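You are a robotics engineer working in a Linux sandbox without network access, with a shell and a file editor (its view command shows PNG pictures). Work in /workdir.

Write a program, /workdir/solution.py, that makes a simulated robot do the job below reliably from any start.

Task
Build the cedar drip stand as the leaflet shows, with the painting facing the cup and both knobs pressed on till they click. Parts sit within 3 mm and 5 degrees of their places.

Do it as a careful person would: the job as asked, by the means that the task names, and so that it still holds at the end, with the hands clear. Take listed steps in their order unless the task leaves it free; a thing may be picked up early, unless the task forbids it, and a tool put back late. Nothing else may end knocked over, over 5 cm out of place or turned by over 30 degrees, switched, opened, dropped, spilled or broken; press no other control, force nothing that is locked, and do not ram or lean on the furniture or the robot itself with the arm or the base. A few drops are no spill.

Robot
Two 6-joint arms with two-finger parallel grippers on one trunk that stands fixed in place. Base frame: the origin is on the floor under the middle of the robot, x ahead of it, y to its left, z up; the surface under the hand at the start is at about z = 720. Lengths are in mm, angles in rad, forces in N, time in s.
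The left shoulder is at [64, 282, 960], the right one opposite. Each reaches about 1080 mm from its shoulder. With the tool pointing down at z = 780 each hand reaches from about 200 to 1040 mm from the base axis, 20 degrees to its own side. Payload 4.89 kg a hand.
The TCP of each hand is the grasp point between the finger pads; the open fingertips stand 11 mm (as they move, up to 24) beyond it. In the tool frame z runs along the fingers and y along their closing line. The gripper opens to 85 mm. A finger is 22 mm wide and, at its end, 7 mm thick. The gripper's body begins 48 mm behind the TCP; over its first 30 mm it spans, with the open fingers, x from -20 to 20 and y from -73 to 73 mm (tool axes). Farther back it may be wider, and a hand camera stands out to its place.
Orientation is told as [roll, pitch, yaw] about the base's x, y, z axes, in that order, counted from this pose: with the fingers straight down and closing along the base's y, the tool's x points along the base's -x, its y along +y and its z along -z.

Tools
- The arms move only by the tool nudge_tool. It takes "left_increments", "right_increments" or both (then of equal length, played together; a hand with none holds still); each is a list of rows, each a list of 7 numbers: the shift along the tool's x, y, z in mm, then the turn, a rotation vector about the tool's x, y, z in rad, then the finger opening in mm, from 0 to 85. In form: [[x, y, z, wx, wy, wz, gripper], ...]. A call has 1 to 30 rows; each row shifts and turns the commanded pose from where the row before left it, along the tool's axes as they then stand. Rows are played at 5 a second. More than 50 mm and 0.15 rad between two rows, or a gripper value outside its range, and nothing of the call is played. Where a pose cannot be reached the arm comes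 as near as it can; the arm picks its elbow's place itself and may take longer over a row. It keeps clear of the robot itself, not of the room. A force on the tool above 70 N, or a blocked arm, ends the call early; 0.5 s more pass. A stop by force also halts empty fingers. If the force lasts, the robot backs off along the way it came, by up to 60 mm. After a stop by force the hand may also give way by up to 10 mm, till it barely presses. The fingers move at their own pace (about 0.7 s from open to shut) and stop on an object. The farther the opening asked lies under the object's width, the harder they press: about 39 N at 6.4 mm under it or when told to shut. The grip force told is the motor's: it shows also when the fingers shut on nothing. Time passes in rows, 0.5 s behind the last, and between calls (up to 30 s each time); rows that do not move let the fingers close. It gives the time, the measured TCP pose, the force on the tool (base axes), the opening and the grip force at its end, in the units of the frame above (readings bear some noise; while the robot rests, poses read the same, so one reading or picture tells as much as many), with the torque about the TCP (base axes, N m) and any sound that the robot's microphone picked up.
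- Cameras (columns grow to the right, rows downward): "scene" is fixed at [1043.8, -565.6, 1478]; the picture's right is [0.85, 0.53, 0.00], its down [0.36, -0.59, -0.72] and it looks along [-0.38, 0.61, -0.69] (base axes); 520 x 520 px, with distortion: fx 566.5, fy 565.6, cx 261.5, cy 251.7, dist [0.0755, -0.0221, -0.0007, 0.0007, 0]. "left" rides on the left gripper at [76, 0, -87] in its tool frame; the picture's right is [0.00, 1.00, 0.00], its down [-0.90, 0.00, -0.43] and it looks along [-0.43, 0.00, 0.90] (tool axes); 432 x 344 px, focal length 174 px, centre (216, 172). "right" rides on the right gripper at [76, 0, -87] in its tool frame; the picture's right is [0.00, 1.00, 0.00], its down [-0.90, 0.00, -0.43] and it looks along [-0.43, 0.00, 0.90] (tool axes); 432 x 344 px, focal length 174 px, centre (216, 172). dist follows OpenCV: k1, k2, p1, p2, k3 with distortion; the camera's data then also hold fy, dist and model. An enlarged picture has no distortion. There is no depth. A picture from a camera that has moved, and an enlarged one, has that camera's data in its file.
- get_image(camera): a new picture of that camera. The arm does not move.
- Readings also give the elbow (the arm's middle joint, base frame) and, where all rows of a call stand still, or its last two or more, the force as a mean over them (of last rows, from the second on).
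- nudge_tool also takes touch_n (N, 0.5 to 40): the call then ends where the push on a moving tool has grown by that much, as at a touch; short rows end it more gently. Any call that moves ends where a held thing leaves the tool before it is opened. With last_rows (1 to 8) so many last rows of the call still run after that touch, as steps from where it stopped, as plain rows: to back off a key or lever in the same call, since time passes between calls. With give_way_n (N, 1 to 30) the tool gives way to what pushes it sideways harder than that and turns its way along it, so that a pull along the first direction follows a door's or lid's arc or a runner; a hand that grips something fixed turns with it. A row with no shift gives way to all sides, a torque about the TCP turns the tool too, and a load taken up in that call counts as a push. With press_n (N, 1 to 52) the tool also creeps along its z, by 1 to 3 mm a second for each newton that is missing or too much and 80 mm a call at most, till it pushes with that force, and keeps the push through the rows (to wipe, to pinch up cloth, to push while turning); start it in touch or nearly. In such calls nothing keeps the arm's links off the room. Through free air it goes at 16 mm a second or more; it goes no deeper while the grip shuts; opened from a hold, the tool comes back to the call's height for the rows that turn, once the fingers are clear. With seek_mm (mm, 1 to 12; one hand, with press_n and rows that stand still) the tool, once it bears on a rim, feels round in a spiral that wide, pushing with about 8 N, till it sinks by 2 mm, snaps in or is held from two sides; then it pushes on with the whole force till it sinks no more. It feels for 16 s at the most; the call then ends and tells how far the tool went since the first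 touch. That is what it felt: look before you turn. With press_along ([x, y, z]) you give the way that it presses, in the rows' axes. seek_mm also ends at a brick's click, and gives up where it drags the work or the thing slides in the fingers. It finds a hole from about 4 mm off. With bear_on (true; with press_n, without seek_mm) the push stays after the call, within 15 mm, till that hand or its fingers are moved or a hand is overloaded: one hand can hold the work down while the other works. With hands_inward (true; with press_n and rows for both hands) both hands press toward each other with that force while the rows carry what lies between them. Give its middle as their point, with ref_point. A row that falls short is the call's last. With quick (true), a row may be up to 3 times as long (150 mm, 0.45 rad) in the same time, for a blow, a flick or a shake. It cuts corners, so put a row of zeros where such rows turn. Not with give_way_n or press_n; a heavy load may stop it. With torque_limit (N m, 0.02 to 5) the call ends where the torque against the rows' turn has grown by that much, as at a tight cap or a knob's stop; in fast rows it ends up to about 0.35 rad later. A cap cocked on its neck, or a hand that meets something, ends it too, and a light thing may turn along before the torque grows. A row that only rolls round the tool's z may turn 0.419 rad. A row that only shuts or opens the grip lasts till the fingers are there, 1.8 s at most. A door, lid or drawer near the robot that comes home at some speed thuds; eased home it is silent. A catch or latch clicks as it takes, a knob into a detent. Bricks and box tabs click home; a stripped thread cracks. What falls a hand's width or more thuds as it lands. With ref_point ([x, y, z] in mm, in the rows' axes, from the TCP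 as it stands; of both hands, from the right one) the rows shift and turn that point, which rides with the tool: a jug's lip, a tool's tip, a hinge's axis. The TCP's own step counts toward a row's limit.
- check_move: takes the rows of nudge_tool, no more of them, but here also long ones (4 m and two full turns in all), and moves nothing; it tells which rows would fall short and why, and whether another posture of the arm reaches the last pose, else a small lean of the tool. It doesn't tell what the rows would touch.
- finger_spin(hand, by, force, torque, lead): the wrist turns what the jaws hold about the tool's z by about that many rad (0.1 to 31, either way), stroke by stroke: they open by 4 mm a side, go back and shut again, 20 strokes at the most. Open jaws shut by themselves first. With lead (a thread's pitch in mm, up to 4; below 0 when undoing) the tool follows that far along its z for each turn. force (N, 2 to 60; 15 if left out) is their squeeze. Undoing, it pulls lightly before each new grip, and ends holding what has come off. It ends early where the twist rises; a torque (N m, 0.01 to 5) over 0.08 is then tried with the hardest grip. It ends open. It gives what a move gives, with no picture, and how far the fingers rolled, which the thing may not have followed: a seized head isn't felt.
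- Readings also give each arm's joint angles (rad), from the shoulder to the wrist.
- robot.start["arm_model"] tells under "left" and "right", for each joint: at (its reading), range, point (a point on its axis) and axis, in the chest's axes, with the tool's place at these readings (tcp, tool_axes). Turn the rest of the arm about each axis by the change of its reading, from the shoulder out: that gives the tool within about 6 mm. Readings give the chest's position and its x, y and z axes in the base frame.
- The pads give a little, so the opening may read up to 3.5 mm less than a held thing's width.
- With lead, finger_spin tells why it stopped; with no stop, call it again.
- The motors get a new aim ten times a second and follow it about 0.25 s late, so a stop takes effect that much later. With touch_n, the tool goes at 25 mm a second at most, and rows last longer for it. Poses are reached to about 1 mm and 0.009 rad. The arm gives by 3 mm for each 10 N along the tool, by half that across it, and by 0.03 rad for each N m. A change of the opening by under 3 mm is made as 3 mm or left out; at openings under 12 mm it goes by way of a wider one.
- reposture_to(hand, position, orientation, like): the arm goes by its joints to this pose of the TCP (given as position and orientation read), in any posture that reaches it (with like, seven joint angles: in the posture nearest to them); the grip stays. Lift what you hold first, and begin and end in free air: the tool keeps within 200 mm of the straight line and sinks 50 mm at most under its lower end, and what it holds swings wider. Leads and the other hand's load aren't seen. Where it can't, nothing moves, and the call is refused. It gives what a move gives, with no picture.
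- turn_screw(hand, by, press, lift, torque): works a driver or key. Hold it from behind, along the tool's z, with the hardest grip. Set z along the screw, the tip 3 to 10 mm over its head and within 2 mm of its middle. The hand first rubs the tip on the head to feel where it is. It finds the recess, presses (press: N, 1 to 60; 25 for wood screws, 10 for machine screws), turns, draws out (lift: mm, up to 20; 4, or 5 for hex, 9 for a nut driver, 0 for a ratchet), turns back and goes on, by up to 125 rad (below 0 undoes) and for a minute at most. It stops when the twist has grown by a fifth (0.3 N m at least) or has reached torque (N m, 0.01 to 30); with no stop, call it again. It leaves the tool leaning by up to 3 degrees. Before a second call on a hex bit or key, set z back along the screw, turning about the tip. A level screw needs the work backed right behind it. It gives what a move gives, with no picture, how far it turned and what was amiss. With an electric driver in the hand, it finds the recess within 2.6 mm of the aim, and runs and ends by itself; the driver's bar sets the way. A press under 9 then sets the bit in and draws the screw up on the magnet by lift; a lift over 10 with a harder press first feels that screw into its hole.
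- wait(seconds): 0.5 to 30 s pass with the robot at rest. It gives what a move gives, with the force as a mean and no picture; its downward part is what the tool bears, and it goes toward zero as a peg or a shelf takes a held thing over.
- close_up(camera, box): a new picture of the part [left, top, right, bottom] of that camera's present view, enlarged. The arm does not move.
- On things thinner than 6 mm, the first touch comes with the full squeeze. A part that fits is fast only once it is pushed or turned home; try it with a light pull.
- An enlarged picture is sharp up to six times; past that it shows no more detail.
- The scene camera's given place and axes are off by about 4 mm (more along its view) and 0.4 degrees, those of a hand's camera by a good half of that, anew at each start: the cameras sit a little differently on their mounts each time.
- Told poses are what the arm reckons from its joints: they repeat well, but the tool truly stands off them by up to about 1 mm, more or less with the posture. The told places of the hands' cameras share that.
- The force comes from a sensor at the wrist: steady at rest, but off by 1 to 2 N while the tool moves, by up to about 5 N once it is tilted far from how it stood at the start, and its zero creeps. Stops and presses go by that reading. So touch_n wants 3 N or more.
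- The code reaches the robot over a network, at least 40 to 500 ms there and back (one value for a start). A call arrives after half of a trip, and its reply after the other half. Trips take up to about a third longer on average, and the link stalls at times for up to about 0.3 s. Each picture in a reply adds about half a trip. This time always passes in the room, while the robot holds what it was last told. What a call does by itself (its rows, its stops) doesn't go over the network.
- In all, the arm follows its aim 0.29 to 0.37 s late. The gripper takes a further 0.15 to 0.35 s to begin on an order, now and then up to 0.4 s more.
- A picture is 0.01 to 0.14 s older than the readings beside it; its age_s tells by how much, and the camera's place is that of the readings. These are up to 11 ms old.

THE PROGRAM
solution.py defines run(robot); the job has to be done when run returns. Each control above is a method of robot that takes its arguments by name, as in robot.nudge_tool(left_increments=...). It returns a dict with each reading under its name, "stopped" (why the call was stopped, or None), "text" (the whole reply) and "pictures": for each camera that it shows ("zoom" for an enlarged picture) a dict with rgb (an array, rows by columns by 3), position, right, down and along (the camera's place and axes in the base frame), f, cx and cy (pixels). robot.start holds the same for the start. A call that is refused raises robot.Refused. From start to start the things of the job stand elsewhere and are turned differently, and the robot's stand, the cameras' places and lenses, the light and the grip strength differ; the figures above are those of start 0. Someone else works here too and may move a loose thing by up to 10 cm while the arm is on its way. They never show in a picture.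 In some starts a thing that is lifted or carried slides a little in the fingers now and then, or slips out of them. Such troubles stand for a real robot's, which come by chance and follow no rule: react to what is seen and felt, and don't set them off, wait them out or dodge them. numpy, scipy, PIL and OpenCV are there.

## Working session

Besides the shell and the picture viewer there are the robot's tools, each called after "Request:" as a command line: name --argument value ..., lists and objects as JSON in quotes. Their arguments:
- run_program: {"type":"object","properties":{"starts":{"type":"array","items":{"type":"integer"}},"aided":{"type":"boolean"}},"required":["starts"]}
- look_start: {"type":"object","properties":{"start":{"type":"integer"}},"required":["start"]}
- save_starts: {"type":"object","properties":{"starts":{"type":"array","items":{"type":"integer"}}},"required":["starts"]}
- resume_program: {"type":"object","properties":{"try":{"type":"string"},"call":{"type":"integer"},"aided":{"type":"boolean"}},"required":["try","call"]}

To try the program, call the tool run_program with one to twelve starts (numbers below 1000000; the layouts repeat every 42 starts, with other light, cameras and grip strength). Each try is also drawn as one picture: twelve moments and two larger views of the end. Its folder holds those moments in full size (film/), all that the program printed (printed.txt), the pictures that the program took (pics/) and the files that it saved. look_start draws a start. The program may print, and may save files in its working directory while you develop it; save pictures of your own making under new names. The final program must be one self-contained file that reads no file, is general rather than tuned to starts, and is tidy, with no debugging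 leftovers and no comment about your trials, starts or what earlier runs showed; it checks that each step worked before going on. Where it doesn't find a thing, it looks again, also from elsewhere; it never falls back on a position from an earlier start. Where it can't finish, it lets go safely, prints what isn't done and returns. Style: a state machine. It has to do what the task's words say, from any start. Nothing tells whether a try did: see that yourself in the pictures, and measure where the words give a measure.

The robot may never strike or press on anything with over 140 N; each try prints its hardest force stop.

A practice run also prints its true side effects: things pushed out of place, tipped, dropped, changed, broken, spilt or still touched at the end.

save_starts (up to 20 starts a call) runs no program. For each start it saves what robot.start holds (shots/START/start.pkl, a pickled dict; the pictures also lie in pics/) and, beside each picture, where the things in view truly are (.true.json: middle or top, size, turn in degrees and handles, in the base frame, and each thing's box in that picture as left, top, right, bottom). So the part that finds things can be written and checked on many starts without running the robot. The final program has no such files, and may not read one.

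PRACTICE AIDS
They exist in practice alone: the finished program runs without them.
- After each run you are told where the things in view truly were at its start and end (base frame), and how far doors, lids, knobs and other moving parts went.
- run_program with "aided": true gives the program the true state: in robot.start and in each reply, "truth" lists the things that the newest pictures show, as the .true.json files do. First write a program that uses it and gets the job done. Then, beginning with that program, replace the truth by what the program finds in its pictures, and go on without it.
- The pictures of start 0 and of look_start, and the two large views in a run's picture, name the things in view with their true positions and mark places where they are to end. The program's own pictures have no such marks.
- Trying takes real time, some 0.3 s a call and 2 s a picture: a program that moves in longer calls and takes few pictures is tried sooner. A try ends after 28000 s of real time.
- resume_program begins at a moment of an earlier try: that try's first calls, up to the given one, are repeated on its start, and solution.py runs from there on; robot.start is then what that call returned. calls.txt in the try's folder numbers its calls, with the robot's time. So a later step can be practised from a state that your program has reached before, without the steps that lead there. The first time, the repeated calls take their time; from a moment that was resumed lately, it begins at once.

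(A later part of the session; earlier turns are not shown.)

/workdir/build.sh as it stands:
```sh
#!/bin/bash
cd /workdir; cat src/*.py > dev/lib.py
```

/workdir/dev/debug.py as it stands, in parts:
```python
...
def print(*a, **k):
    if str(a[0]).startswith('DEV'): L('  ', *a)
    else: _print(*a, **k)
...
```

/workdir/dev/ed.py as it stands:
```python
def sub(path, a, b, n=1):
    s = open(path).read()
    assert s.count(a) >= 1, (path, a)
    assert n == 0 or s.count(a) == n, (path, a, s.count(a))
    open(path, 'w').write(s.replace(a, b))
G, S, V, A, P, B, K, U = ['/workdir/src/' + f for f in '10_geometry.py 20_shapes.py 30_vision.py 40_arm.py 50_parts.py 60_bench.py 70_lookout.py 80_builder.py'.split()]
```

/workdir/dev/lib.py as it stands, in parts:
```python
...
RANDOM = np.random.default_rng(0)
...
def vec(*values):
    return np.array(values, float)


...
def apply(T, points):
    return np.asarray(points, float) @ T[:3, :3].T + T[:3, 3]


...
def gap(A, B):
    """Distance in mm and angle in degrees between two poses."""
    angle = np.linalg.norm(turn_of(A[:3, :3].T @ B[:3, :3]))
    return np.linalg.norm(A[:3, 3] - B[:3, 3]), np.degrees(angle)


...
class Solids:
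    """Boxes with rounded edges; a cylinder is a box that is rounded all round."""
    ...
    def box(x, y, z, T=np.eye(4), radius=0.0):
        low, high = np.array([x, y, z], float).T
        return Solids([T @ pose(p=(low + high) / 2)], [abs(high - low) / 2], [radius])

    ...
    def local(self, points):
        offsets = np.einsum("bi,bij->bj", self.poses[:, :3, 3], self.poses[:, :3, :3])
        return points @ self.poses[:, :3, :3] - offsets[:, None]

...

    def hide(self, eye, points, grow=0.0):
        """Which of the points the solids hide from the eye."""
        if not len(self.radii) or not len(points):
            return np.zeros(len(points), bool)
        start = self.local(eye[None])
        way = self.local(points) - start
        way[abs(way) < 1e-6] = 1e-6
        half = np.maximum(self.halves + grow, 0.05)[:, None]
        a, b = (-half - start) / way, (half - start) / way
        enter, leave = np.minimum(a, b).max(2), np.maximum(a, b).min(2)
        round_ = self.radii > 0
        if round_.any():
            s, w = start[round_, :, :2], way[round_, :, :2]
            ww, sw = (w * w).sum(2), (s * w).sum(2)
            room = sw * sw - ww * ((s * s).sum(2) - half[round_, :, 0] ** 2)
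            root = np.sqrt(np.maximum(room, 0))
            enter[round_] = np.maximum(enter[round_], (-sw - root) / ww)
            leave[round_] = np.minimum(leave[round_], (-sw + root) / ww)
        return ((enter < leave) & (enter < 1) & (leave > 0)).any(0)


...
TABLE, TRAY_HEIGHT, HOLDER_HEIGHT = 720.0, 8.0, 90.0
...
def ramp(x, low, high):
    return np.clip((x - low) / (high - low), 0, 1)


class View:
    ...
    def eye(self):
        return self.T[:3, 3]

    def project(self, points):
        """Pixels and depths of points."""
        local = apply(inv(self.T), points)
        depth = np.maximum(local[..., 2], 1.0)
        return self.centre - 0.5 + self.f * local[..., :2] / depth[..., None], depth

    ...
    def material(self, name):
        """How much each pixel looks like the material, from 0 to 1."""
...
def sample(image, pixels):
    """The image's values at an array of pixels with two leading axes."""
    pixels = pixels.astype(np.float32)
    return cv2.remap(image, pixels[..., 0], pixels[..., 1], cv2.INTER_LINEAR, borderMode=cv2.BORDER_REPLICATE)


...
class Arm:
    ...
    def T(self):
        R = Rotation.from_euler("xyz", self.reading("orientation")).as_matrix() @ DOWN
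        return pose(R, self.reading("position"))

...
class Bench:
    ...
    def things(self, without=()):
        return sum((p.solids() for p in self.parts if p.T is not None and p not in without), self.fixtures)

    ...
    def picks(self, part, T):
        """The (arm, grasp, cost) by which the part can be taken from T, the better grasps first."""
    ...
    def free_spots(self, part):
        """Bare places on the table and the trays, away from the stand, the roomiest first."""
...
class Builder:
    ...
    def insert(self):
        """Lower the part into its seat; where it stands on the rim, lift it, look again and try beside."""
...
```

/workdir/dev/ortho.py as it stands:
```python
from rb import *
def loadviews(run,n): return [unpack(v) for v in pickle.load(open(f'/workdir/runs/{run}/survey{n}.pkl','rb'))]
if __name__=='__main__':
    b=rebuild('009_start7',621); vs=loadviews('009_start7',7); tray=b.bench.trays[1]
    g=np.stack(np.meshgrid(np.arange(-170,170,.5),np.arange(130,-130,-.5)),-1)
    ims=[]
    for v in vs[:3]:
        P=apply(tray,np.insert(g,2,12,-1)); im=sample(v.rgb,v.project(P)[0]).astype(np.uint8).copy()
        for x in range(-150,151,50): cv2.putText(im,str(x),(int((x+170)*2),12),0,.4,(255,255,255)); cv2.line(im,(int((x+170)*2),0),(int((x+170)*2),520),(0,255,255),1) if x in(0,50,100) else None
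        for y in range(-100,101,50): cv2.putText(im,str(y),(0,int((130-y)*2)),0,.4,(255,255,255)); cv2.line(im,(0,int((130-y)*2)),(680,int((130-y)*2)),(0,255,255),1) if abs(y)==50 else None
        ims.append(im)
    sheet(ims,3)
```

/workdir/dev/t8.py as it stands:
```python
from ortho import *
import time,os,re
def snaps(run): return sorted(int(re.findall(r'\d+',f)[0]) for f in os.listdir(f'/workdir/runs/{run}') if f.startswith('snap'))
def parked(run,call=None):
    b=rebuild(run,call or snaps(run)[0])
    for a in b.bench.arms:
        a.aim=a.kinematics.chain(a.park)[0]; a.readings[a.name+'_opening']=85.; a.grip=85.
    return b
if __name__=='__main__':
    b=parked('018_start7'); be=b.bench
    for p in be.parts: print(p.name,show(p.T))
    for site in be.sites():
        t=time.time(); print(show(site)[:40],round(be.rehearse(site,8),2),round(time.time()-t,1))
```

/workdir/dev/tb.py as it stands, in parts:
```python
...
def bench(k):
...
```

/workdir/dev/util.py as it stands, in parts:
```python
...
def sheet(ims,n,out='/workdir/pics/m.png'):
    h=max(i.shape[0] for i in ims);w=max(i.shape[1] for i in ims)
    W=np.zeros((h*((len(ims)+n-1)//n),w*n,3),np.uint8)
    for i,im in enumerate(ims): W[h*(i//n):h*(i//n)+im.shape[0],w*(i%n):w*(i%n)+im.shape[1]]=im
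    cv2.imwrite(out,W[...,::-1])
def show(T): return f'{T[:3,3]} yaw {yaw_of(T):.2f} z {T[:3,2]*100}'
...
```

View /workdir/runs/021_start1/film.png

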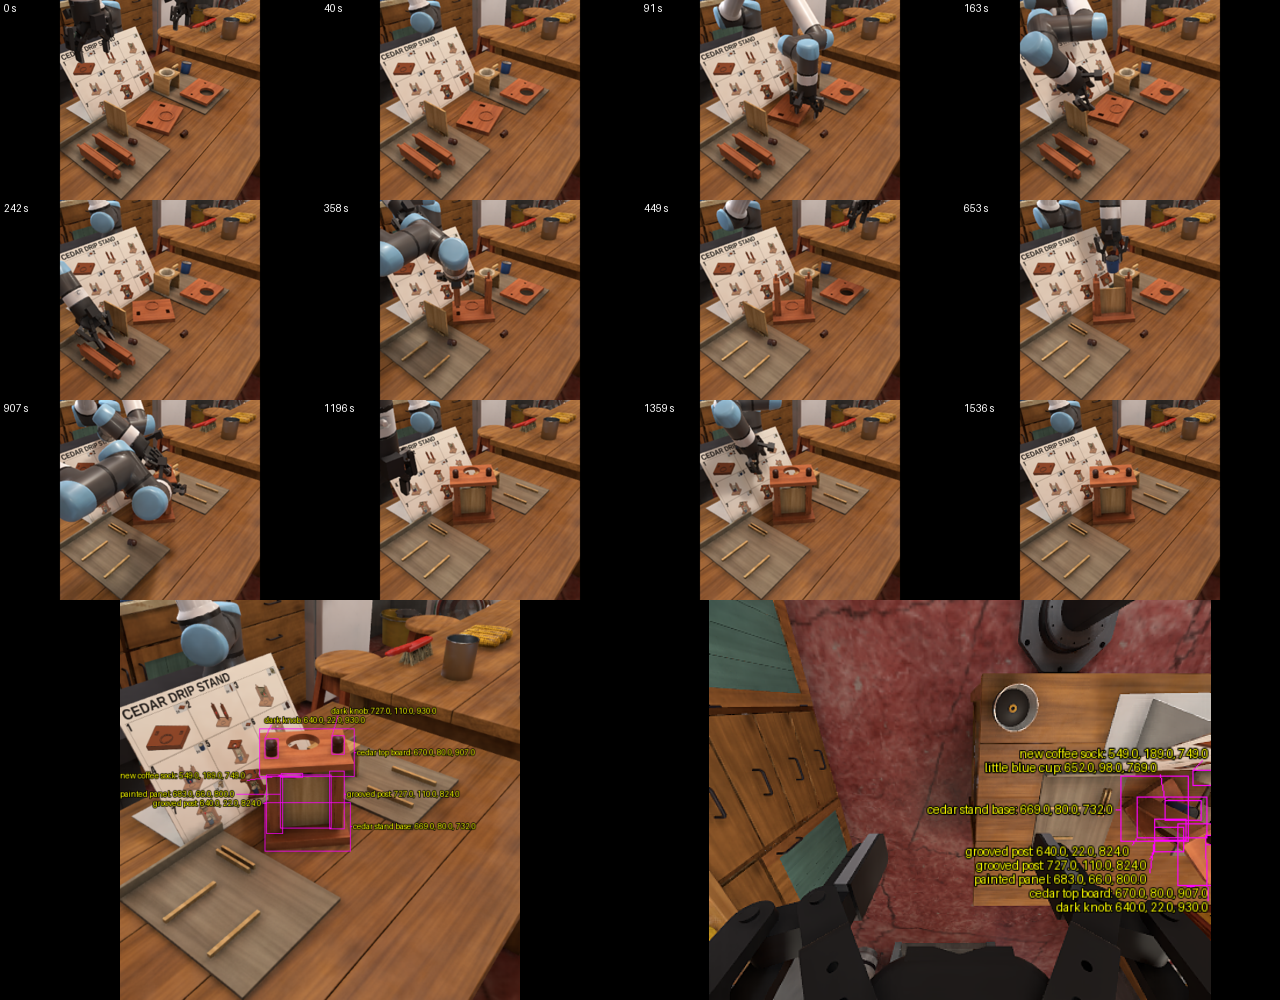

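```bash
cd /workdir/dev && cat > cr.py <<'E'
"""crops of a survey around a point: cr.py run n x y z ..."""
from t8 import *
import sys
def crops(run,n,p,r=110,size=300,mask=None):
    out=[]
    for v in loadviews(run,n):
        u,d=v.project(np.array([p],float)); u=u[0]; h=r*v.f/d[0]
        if (u<0).any() or (u>v.size).any(): continue
        M=np.float32([[2*h/size,0,u[0]-h],[0,2*h/size,u[1]-h]])
        src=v.rgb if mask is None else np.dstack([v.material(mask)*255]*3)
        out.append(cv2.warpAffine(np.clip(src,0,255).astype(np.uint8),M,(size,size),flags=cv2.WARP_INVERSE_MAP|cv2.INTER_CUBIC))
    return out
if __name__=='__main__':
    a=sys.argv[1:]; ims=[]
    while a:
        c=crops(a[0],int(a[1]),list(map(float,a[2:5])))[:5]; ims+=c+[np.zeros((300,300,3),np.uint8)]*(5-len(c)); a=a[5:]
    sheet(ims,5)
E
python cr.py 021_start1 5 549 189 749 021_start7 4 767 -181 743 021_start10 2 798 -164 731 021_start11 2 874 -24 735; grep -n "survey\|SETBACK" ../runs/021_start7/log.txt | head -5
```

```text
82:!! SETBACK it has slipped out of the fingers
113:!! SETBACK it has slipped out of the fingers
309:!! SETBACK it has slipped out of the fingers
343:!! SETBACK it is not found
375:!! SETBACK it is not found
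```

View /workdir/pics/m.png

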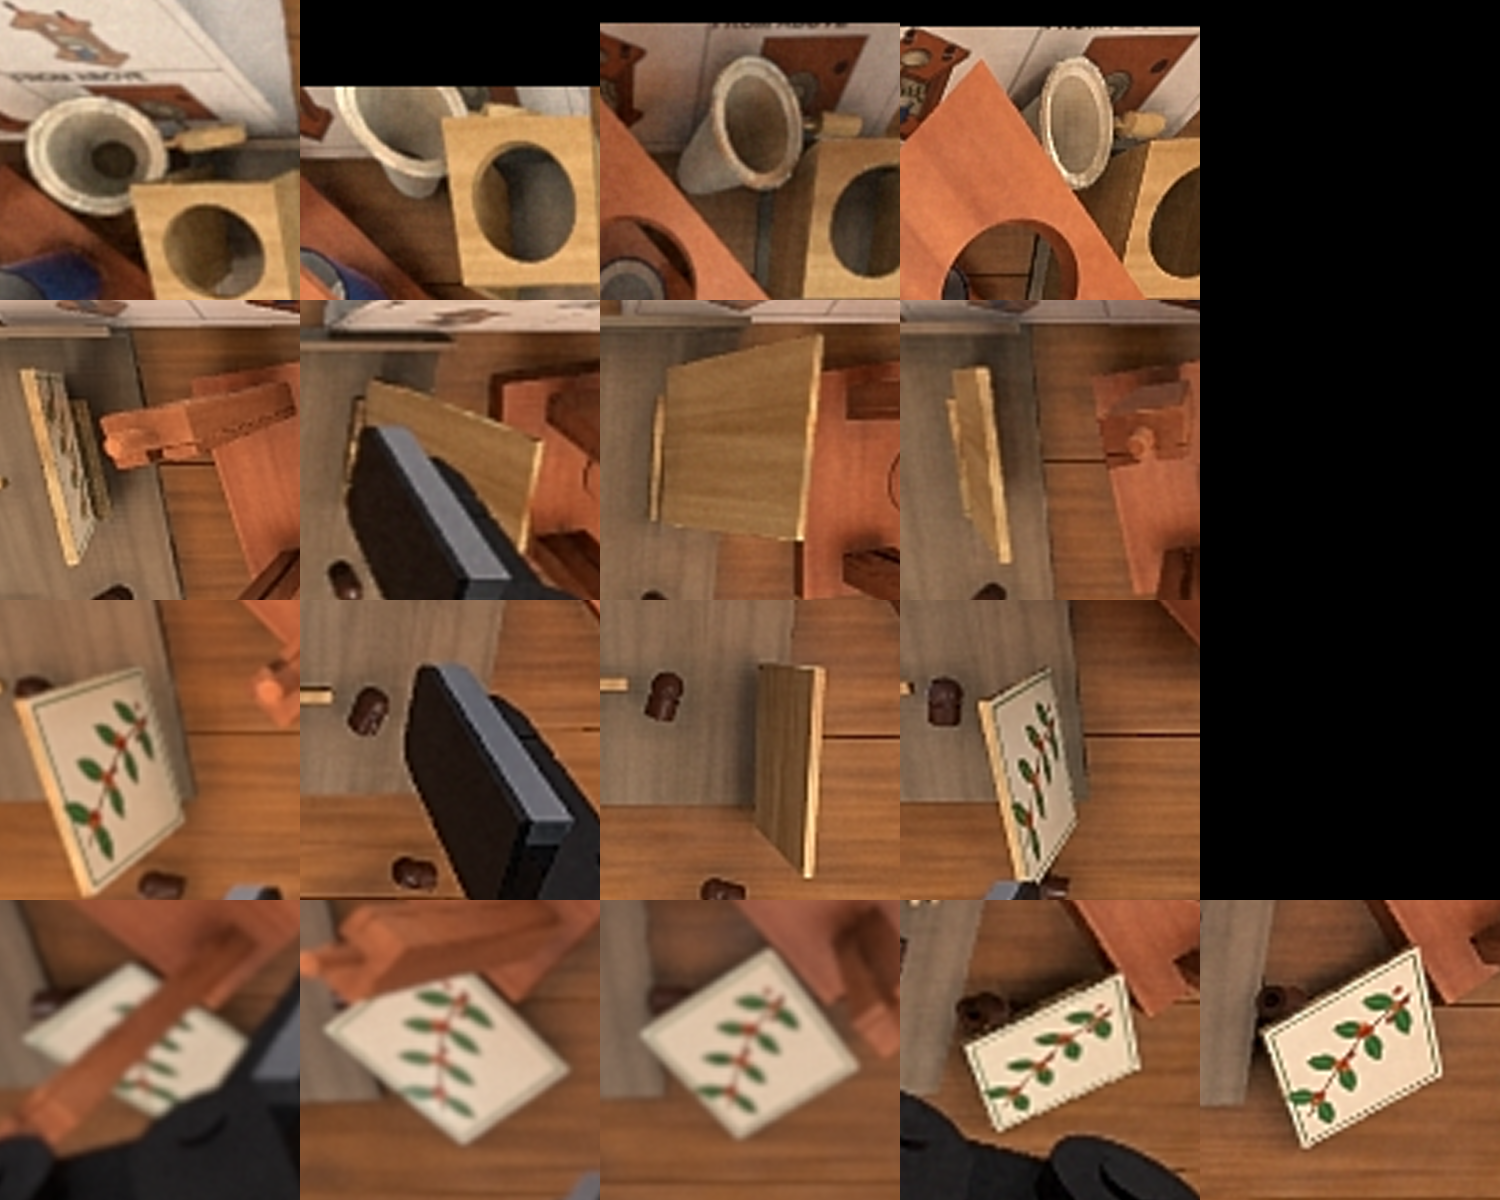

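```bash
cd /workdir/dev && cat > n1.py <<'E'
from t8 import *
import sys,collections
def lastway(run,name,k=0):
    L=open(f'/workdir/runs/{run}/log.txt').read().split('\n')
    c=[int(re.search(r'call (\d+)',L[i-1]).group(1)) for i,l in enumerate(L) if 'SETBACK no grasp' in l and name in L[i-1]]
    return c[k]
CASES=[('021_start3','second post',0),('021_start7','cup',0),('021_start10','second knob',0),('021_start11','first knob',0)]
def case(run,name,k=0):
    b=parked(run,f'way{lastway(run,name,k)}'); part=next(p for p in b.bench.parts if p.name==name); return b,b.bench,part
if __name__=='__main__':
  for run,name,k in CASES:
    b,be,part=case(run,name,k); print('==',run,name,show(part.T)); print('   site',show(be.base.T))
    t=time.time(); picks=list(be.picks(part,part.T)); print('   picks',len(picks),round(time.time()-t,1))
    for arm,g,c in sorted(picks,key=lambda p:p[2])[:6]: print('     ',arm.name,round(c,2),g.T[:3,3],g.T[:3,2],(part.T@g.T)[:3,2])
    print('   spots',np.array(be.free_spots(part)).round().tolist())
    for p in be.parts:
        if p is not part and p.T is not None and gap(p.T,part.T)[0]<250: print('   near',p.name,show(p.T))
E
python n1.py
```

```text
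== 021_start3 second post [905.53 -78.47 740.23] yaw 165.30 z [-10.36 -99.46   0.13]
   site [750.27  21.59 740.  ] yaw -140.64 z [  0.   0. 100.]
   picks 43 0.3
      right 0.61 [ 17.75   0.   115.56] [-0.72  0.   -0.69] [ 0.08  0.69 -0.72]
      right 0.79 [ 16.93   0.   116.3 ] [-0.62  0.   -0.79] [ 0.09  0.78 -0.62]
      right 0.83 [ 18.55   0.   114.59] [-0.82  0.   -0.57] [ 0.07  0.57 -0.82]
      right 0.86 [ 17.75   0.   140.56] [-0.72  0.   -0.69] [ 0.08  0.69 -0.72]
      right 0.9 [ 17.75   0.   115.56] [-0.72  0.   -0.69] [ 0.08  0.69 -0.72]
      right 1.04 [ 16.93   0.   116.3 ] [-0.62  0.   -0.79] [ 0.09  0.78 -0.62]
   spots [[684.0, -472.0, 720.0], [780.0, -472.0, 720.0], [684.0, 488.0, 720.0], [876.0, -472.0, 720.0], [756.0, 536.0, 720.0], [732.0, -400.0, 720.0], [684.0, -280.0, 728.0], [612.0, -424.0, 720.0], [684.0, 320.0, 728.0], [540.0, -280.0, 720.0], [804.0, 464.0, 720.0], [972.0, -472.0, 720.0], [852.0, 536.0, 720.0], [564.0, 320.0, 720.0]]
   near base [750.27  21.59 740.  ] yaw -140.64 z [  0.   0. 100.]
   near first post [715.08 -33.18 740.04] yaw 38.09 z [  0.1   -0.23 100.  ]
   near panel [ 717.71 -152.84  727.68] yaw -179.90 z [  0.1   -0.01 100.  ]
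   near first knob [1020.   -192.    716.83] yaw 0.00 z [  0.   0. 100.]
   near second knob [ 792.   -168.    716.83] yaw 0.00 z [  0.   0. 100.]
== 021_start7 cup [931.91 482.7  743.93] yaw 69.95 z [ 93.58 -34.16   8.74]
   site [789.58 -65.33 740.  ] yaw -171.60 z [  0.   0. 100.]
   picks 0 0.1
   spots [[684.0, 392.0, 720.0], [564.0, 368.0, 720.0], [564.0, 272.0, 720.0], [708.0, -544.0, 720.0], [852.0, 392.0, 720.0], [804.0, -544.0, 720.0], [756.0, 440.0, 720.0], [612.0, 440.0, 720.0], [948.0, 392.0, 720.0], [588.0, -424.0, 720.0], [756.0, 248.0, 728.0], [900.0, -544.0, 720.0], [636.0, -496.0, 720.0], [732.0, -352.0, 728.0]]
== 021_start10 second knob [ 915.37 -188.99  751.39] yaw 180.00 z [  0.87 -39.18 -92.  ]
   site [655.75 -15.65 740.  ] yaw -139.51 z [  0.   0. 100.]
   picks 106 1.1
      right 1.39 [ -0. -16.  18.] [ 0.  1. -0.] [ 0.    0.92 -0.39]
      right 1.84 [ -0.   -15.86  12.23] [0.   0.94 0.34] [ 0.01  0.73 -0.68]
      right 1.84 [ -0.   -15.86  12.23] [0.   0.94 0.34] [ 0.01  0.73 -0.68]
      right 2.08 [ -0.   -14.54   6.64] [0.   0.79 0.62] [ 0.01  0.48 -0.88]
      right 2.08 [ -0.   -14.54   6.64] [0.   0.79 0.62] [ 0.01  0.48 -0.88]
      right 2.22 [  3.76 -14.05   6.64] [-0.2   0.76  0.62] [ 0.21  0.46 -0.86]
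   spots [[684.0, -496.0, 720.0], [588.0, -496.0, 720.0], [780.0, -496.0, 720.0], [684.0, 440.0, 720.0], [876.0, -496.0, 720.0], [780.0, 440.0, 720.0], [588.0, 440.0, 720.0], [948.0, -448.0, 720.0], [684.0, -328.0, 728.0], [972.0, -304.0, 720.0], [972.0, -208.0, 720.0], [684.0, -232.0, 728.0], [948.0, -88.0, 720.0], [636.0, 272.0, 728.0]]
== 021_start11 first knob [834.63 -95.74 741.54] yaw 169.55 z [ 16.5   89.5  -41.43]
   site [727.63  26.87 740.  ] yaw -139.19 z [  0.   0. 100.]
   picks 0 1.4
   spots [[684.0, -448.0, 720.0], [780.0, -448.0, 720.0], [684.0, 488.0, 720.0], [588.0, -448.0, 720.0], [876.0, -448.0, 720.0], [780.0, 488.0, 720.0], [660.0, -256.0, 728.0], [468.0, 440.0, 720.0], [516.0, -304.0, 720.0], [468.0, 344.0, 720.0], [684.0, 344.0, 728.0], [588.0, 464.0, 720.0], [972.0, -448.0, 720.0], [756.0, -256.0, 728.0]]
   near base [727.63  26.87 740.  ] yaw -139.19 z [  0.   0. 100.]
   near first post [693.77 -28.78 740.  ] yaw 40.81 z [  0.   0. 100.]
   near second post [787.63  52.25 740.  ] yaw -139.19 z [  0.   0. 100.]
   near cup [711.95  45.04 740.  ] yaw -139.19 z [  0.   0. 100.]
   near top board [727.66  27.3  900.08] yaw -139.17 z [ -0.23  -0.11 100.  ]
   near second knob [ 824.   -136.    716.83] yaw 0.00 z [  0.   0. 100.]
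```

```bash
cd /workdir/dev && cat > mk.py <<'E'
from t8 import *
import sys
ims=[]
for run,n,i in (('021_start1',5,0),('021_start1',5,2),('021_start7',4,4),('021_start10',2,4),('021_start11',2,5)):
    v=loadviews(run,n)[i]; g=lambda m:np.dstack([np.clip(m*255,0,255).astype(np.uint8)]*3)
    ims+=[np.clip(v.rgb,0,255).astype(np.uint8)[:280],g(v.material('pale'))[:280],g(ramp(-v.redness,-.1,.3))[:280],g(ramp(v.warmth,0,.6))[:280]]
sheet(ims,4)
E
python mk.py
```

```text
(no output)
```

View /workdir/pics/m.png

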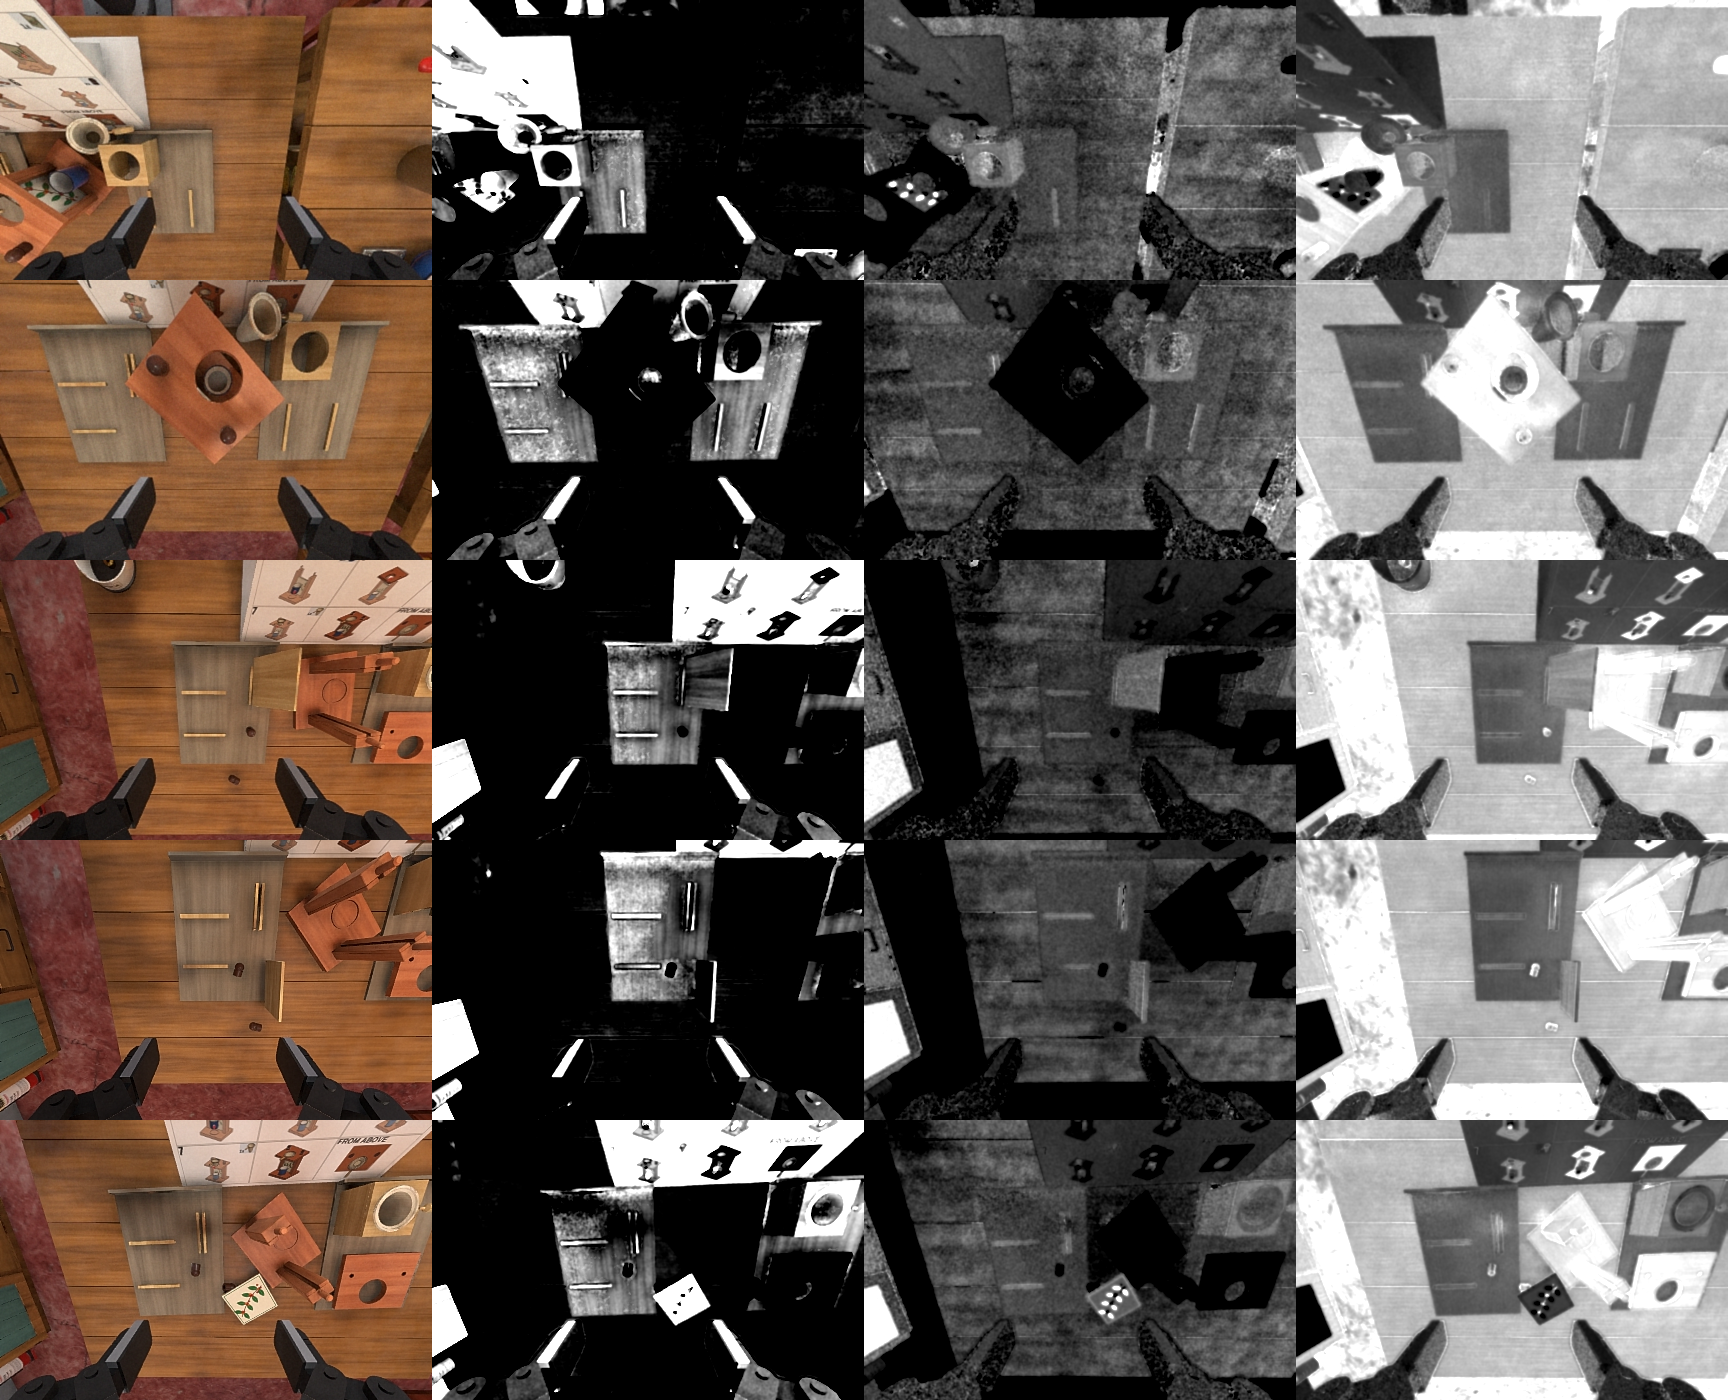

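```bash
cd /workdir/dev && python - <<'E'
from ed import *
sub(G, '''    def hide(self, eye, points, grow=0.0):
        """Which of the points the solids hide from the eye."""
        if not len(self.radii) or not len(points):
            return np.zeros(len(points), bool)
        start = self.local(eye[None])''', '''    def hide(self, eye, points, grow=0.0):
        """Which of the points the solids hide from the eye."""
        return (self.hits(eye, points, grow) < 1).any(0)

    def hits(self, eye, points, grow=0.0):
        """After what share of the way from the eye to each point (columns) each solid (rows) is met."""
        start = self.local(eye[None])''')
sub(G, "        return ((enter < leave) & (enter < 1) & (leave > 0)).any(0)", "        return np.where((enter < leave) & (leave > 0), enter, np.inf)")
open(V,'a').write('''

def strangeness(view, known):
    """For each pixel, how unlike it is to the known solid that it ought to show, and that solid's depth."""
    pixels = np.stack(np.meshgrid(*(np.arange(0.5, n, 2) for n in view.size)), -1)
    rays = np.insert((pixels + 0.5 - view.centre) / view.f, 2, 1.0, -1).reshape(-1, 3)
    hits = known.hits(view.eye, apply(view.T, rays))
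    owner, depth = (np.kron(a.reshape(pixels.shape[:2]), np.ones((2, 2))) for a in (hits.argmin(0), hits.min(0)))
    colours, strange = np.dstack([view.warmth, view.redness, np.log(view.light + 10)]), np.zeros_like(view.light)
    for k in np.unique(owner):
        warmth, redness, light = (colours[owner == k] - np.median(colours[owner == k], 0)).T
        strange[owner == k] = np.maximum(ramp(np.hypot(warmth, 0.7 * redness), 0.04, 0.1), ramp(light, 0.2, 0.45))
    return strange, np.minimum(depth, 1e4).astype(np.float32)


class Hull:
    """The space above the table, with how well the views agree that something unknown fills each place."""

    STEP, LOW, HIGH = 6.0, vec(300, -760, TABLE - 15), vec(1164, 704, TABLE + 290)

    def __init__(self, views, known):
        points = np.stack(np.meshgrid(*map(np.arange, self.LOW, self.HIGH, [self.STEP] * 3), indexing="ij"), -1)
        flat, total, count = points.reshape(len(points), -1, 3), 0.5 * np.log(0.1), 0.5
        for view in views:
            pixels, depth = view.project(flat)
            strange, limit = sample(np.dstack(strangeness(view, known + view.screens)), pixels).transpose(2, 0, 1)
            seen = (depth < limit + 2) & (depth > 30) & (limit < 2000) & (abs(pixels - view.size / 2) < view.size / 2).all(-1)
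            total, count = total + seen * np.log(strange + 0.1), count + seen
        self.values = (np.exp(total / count) - 0.1).reshape(points.shape[:3])

    def at(self, points):
        cells = np.rint((points - self.LOW) / self.STEP).astype(int).clip(0, np.subtract(self.values.shape, 1))
        return self.values[cells[..., 0], cells[..., 1], cells[..., 2]]

    def lumps(self, count):
        """The middles of the largest unknown things."""
        mass = ndimage.gaussian_filter(self.values ** 2, 22 / self.STEP)
        peaks = np.argwhere((mass == ndimage.maximum_filter(mass, 7)) & (mass > 0.01))
        return self.LOW + self.STEP * peaks[np.argsort(-mass[tuple(peaks.T)])[:count]]

    def lodge(self, inside, around, middle, swarms=12, size=250):
        """(Score, pose) in which points that fill a thing lie in the hull near the middle, and those around it do not."""
        turns, places = Rotation.random(swarms, RANDOM).as_matrix(), np.tile(middle, (swarms, 1))
        for spread in (3.0, 2.0, 1.3, 0.8, 0.8, 0.5, 0.5, 0.3, 0.3):
            moves = RANDOM.normal(size=(swarms * size, 6)) * spread * (np.arange(swarms * size) % size > 0)[:, None]
            turns = Rotation.from_rotvec(0.3 * moves[:, 3:]).as_matrix() @ turns.repeat(size, 0)
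            places = 9.0 * moves[:, :3] + places.repeat(size, 0)
            filled, spare = (self.at(points @ turns.transpose(0, 2, 1) + places[:, None]).mean(1) for points in (inside, around))
            scores = filled - 0.6 * spare
            best = scores.reshape(swarms, size).argmax(1) + size * np.arange(swarms)
            turns, places = turns[best], places[best]
        return list(zip(scores[best], map(pose, turns, places)))
''')
E
cd .. && ./build.sh && cd dev && cat > h2.py <<'E'
from t8 import *
import sys
def known_of(be,part): return be.things([part])+Solids.box((-365,415),(-545,560),(-40,0),be.middle)
CASES=[('021_start1',5,'sock',(549,189,749)),('021_start7',4,'panel',(775,-230,790)),('021_start10',2,'panel',(800,-220,790)),('021_start11',2,'panel',(874,-24,735)),('021_start8',3,'panel',(790,-50,950)),('018_start13',4,'panel',None),('021_start1',4,'top board',None),('021_start3',2,'second post',None)]
def setup(run,n,name):
    L=open(f'/workdir/runs/{run}/log.txt').read().split('\n')
    c=[int(re.search(r'call (\d+)',l).group(1)) for l in L if l.startswith('== recover')][n-2]
    b=parked(run,min(s for s in snaps(run) if s>c)); be=b.bench; b.lookout.overview=loadviews(run,n)
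    part=next(p for p in be.parts if p.name==name); part.T=None
    return b,be,part
if __name__=='__main__':
  ims=[]
  for run,n,name,_ in CASES:
    b,be,part=setup(run,n,name); t=time.time(); known=known_of(be,part); vs=b.lookout.overview
    h=Hull(vs,known); print(run,name,round(time.time()-t,1),h.lumps(4))
    top=h.values.max(2); im=np.dstack([np.clip(top*255,0,255).astype(np.uint8)]*3); im=cv2.resize(im,None,fx=1.8,fy=1.8)
    v=vs[2 if name in('sock','top board') else -1]; s,_=strangeness(v,known+v.screens)
    ims+=[im[:260],np.dstack([np.clip(s*255,0,255).astype(np.uint8)]*3)[:260]]
  sheet(ims,4)
E
python h2.py
```

```text
021_start1 sock 4.2 [[ 612.  -22.  753.]
 [ 630. -166.  771.]
 [ 804. -124.  765.]
 [ 540.  104.  795.]]
021_start7 panel 4.4 [[ 924. -256.  765.]
 [ 834. -334.  771.]
 [ 744. -322.  771.]
 [ 774. -166.  759.]]
021_start10 panel 4.1 [[ 690. -268.  777.]
 [ 792. -166.  765.]
 [ 612. -256.  777.]
 [ 786. -292.  759.]]
021_start11 panel 4.3 [[ 852.  -46.  759.]
 [ 762. -220.  777.]
 [ 684. -232.  771.]
 [ 672. -118.  753.]]
021_start8 panel 4.2 [[ 900. -238.  759.]
 [ 810. -298.  771.]
 [ 720. -292.  765.]
 [ 702. -112.  747.]]
018_start13 panel 4.3 [[ 696. -316.  777.]
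 [ 594. -352.  771.]
 [ 582. -250.  771.]
 [ 594. -268.  813.]]
021_start1 top board 4.3 [[ 798. -130.  759.]
 [ 714. -166.  771.]
 [ 618. -178.  771.]
 [ 774.  212.  759.]]
021_start3 second post 4.3 [[ 876. -166.  759.]
 [ 774. -244.  771.]
 [ 684. -244.  765.]
 [ 690. -292.  939.]]
```

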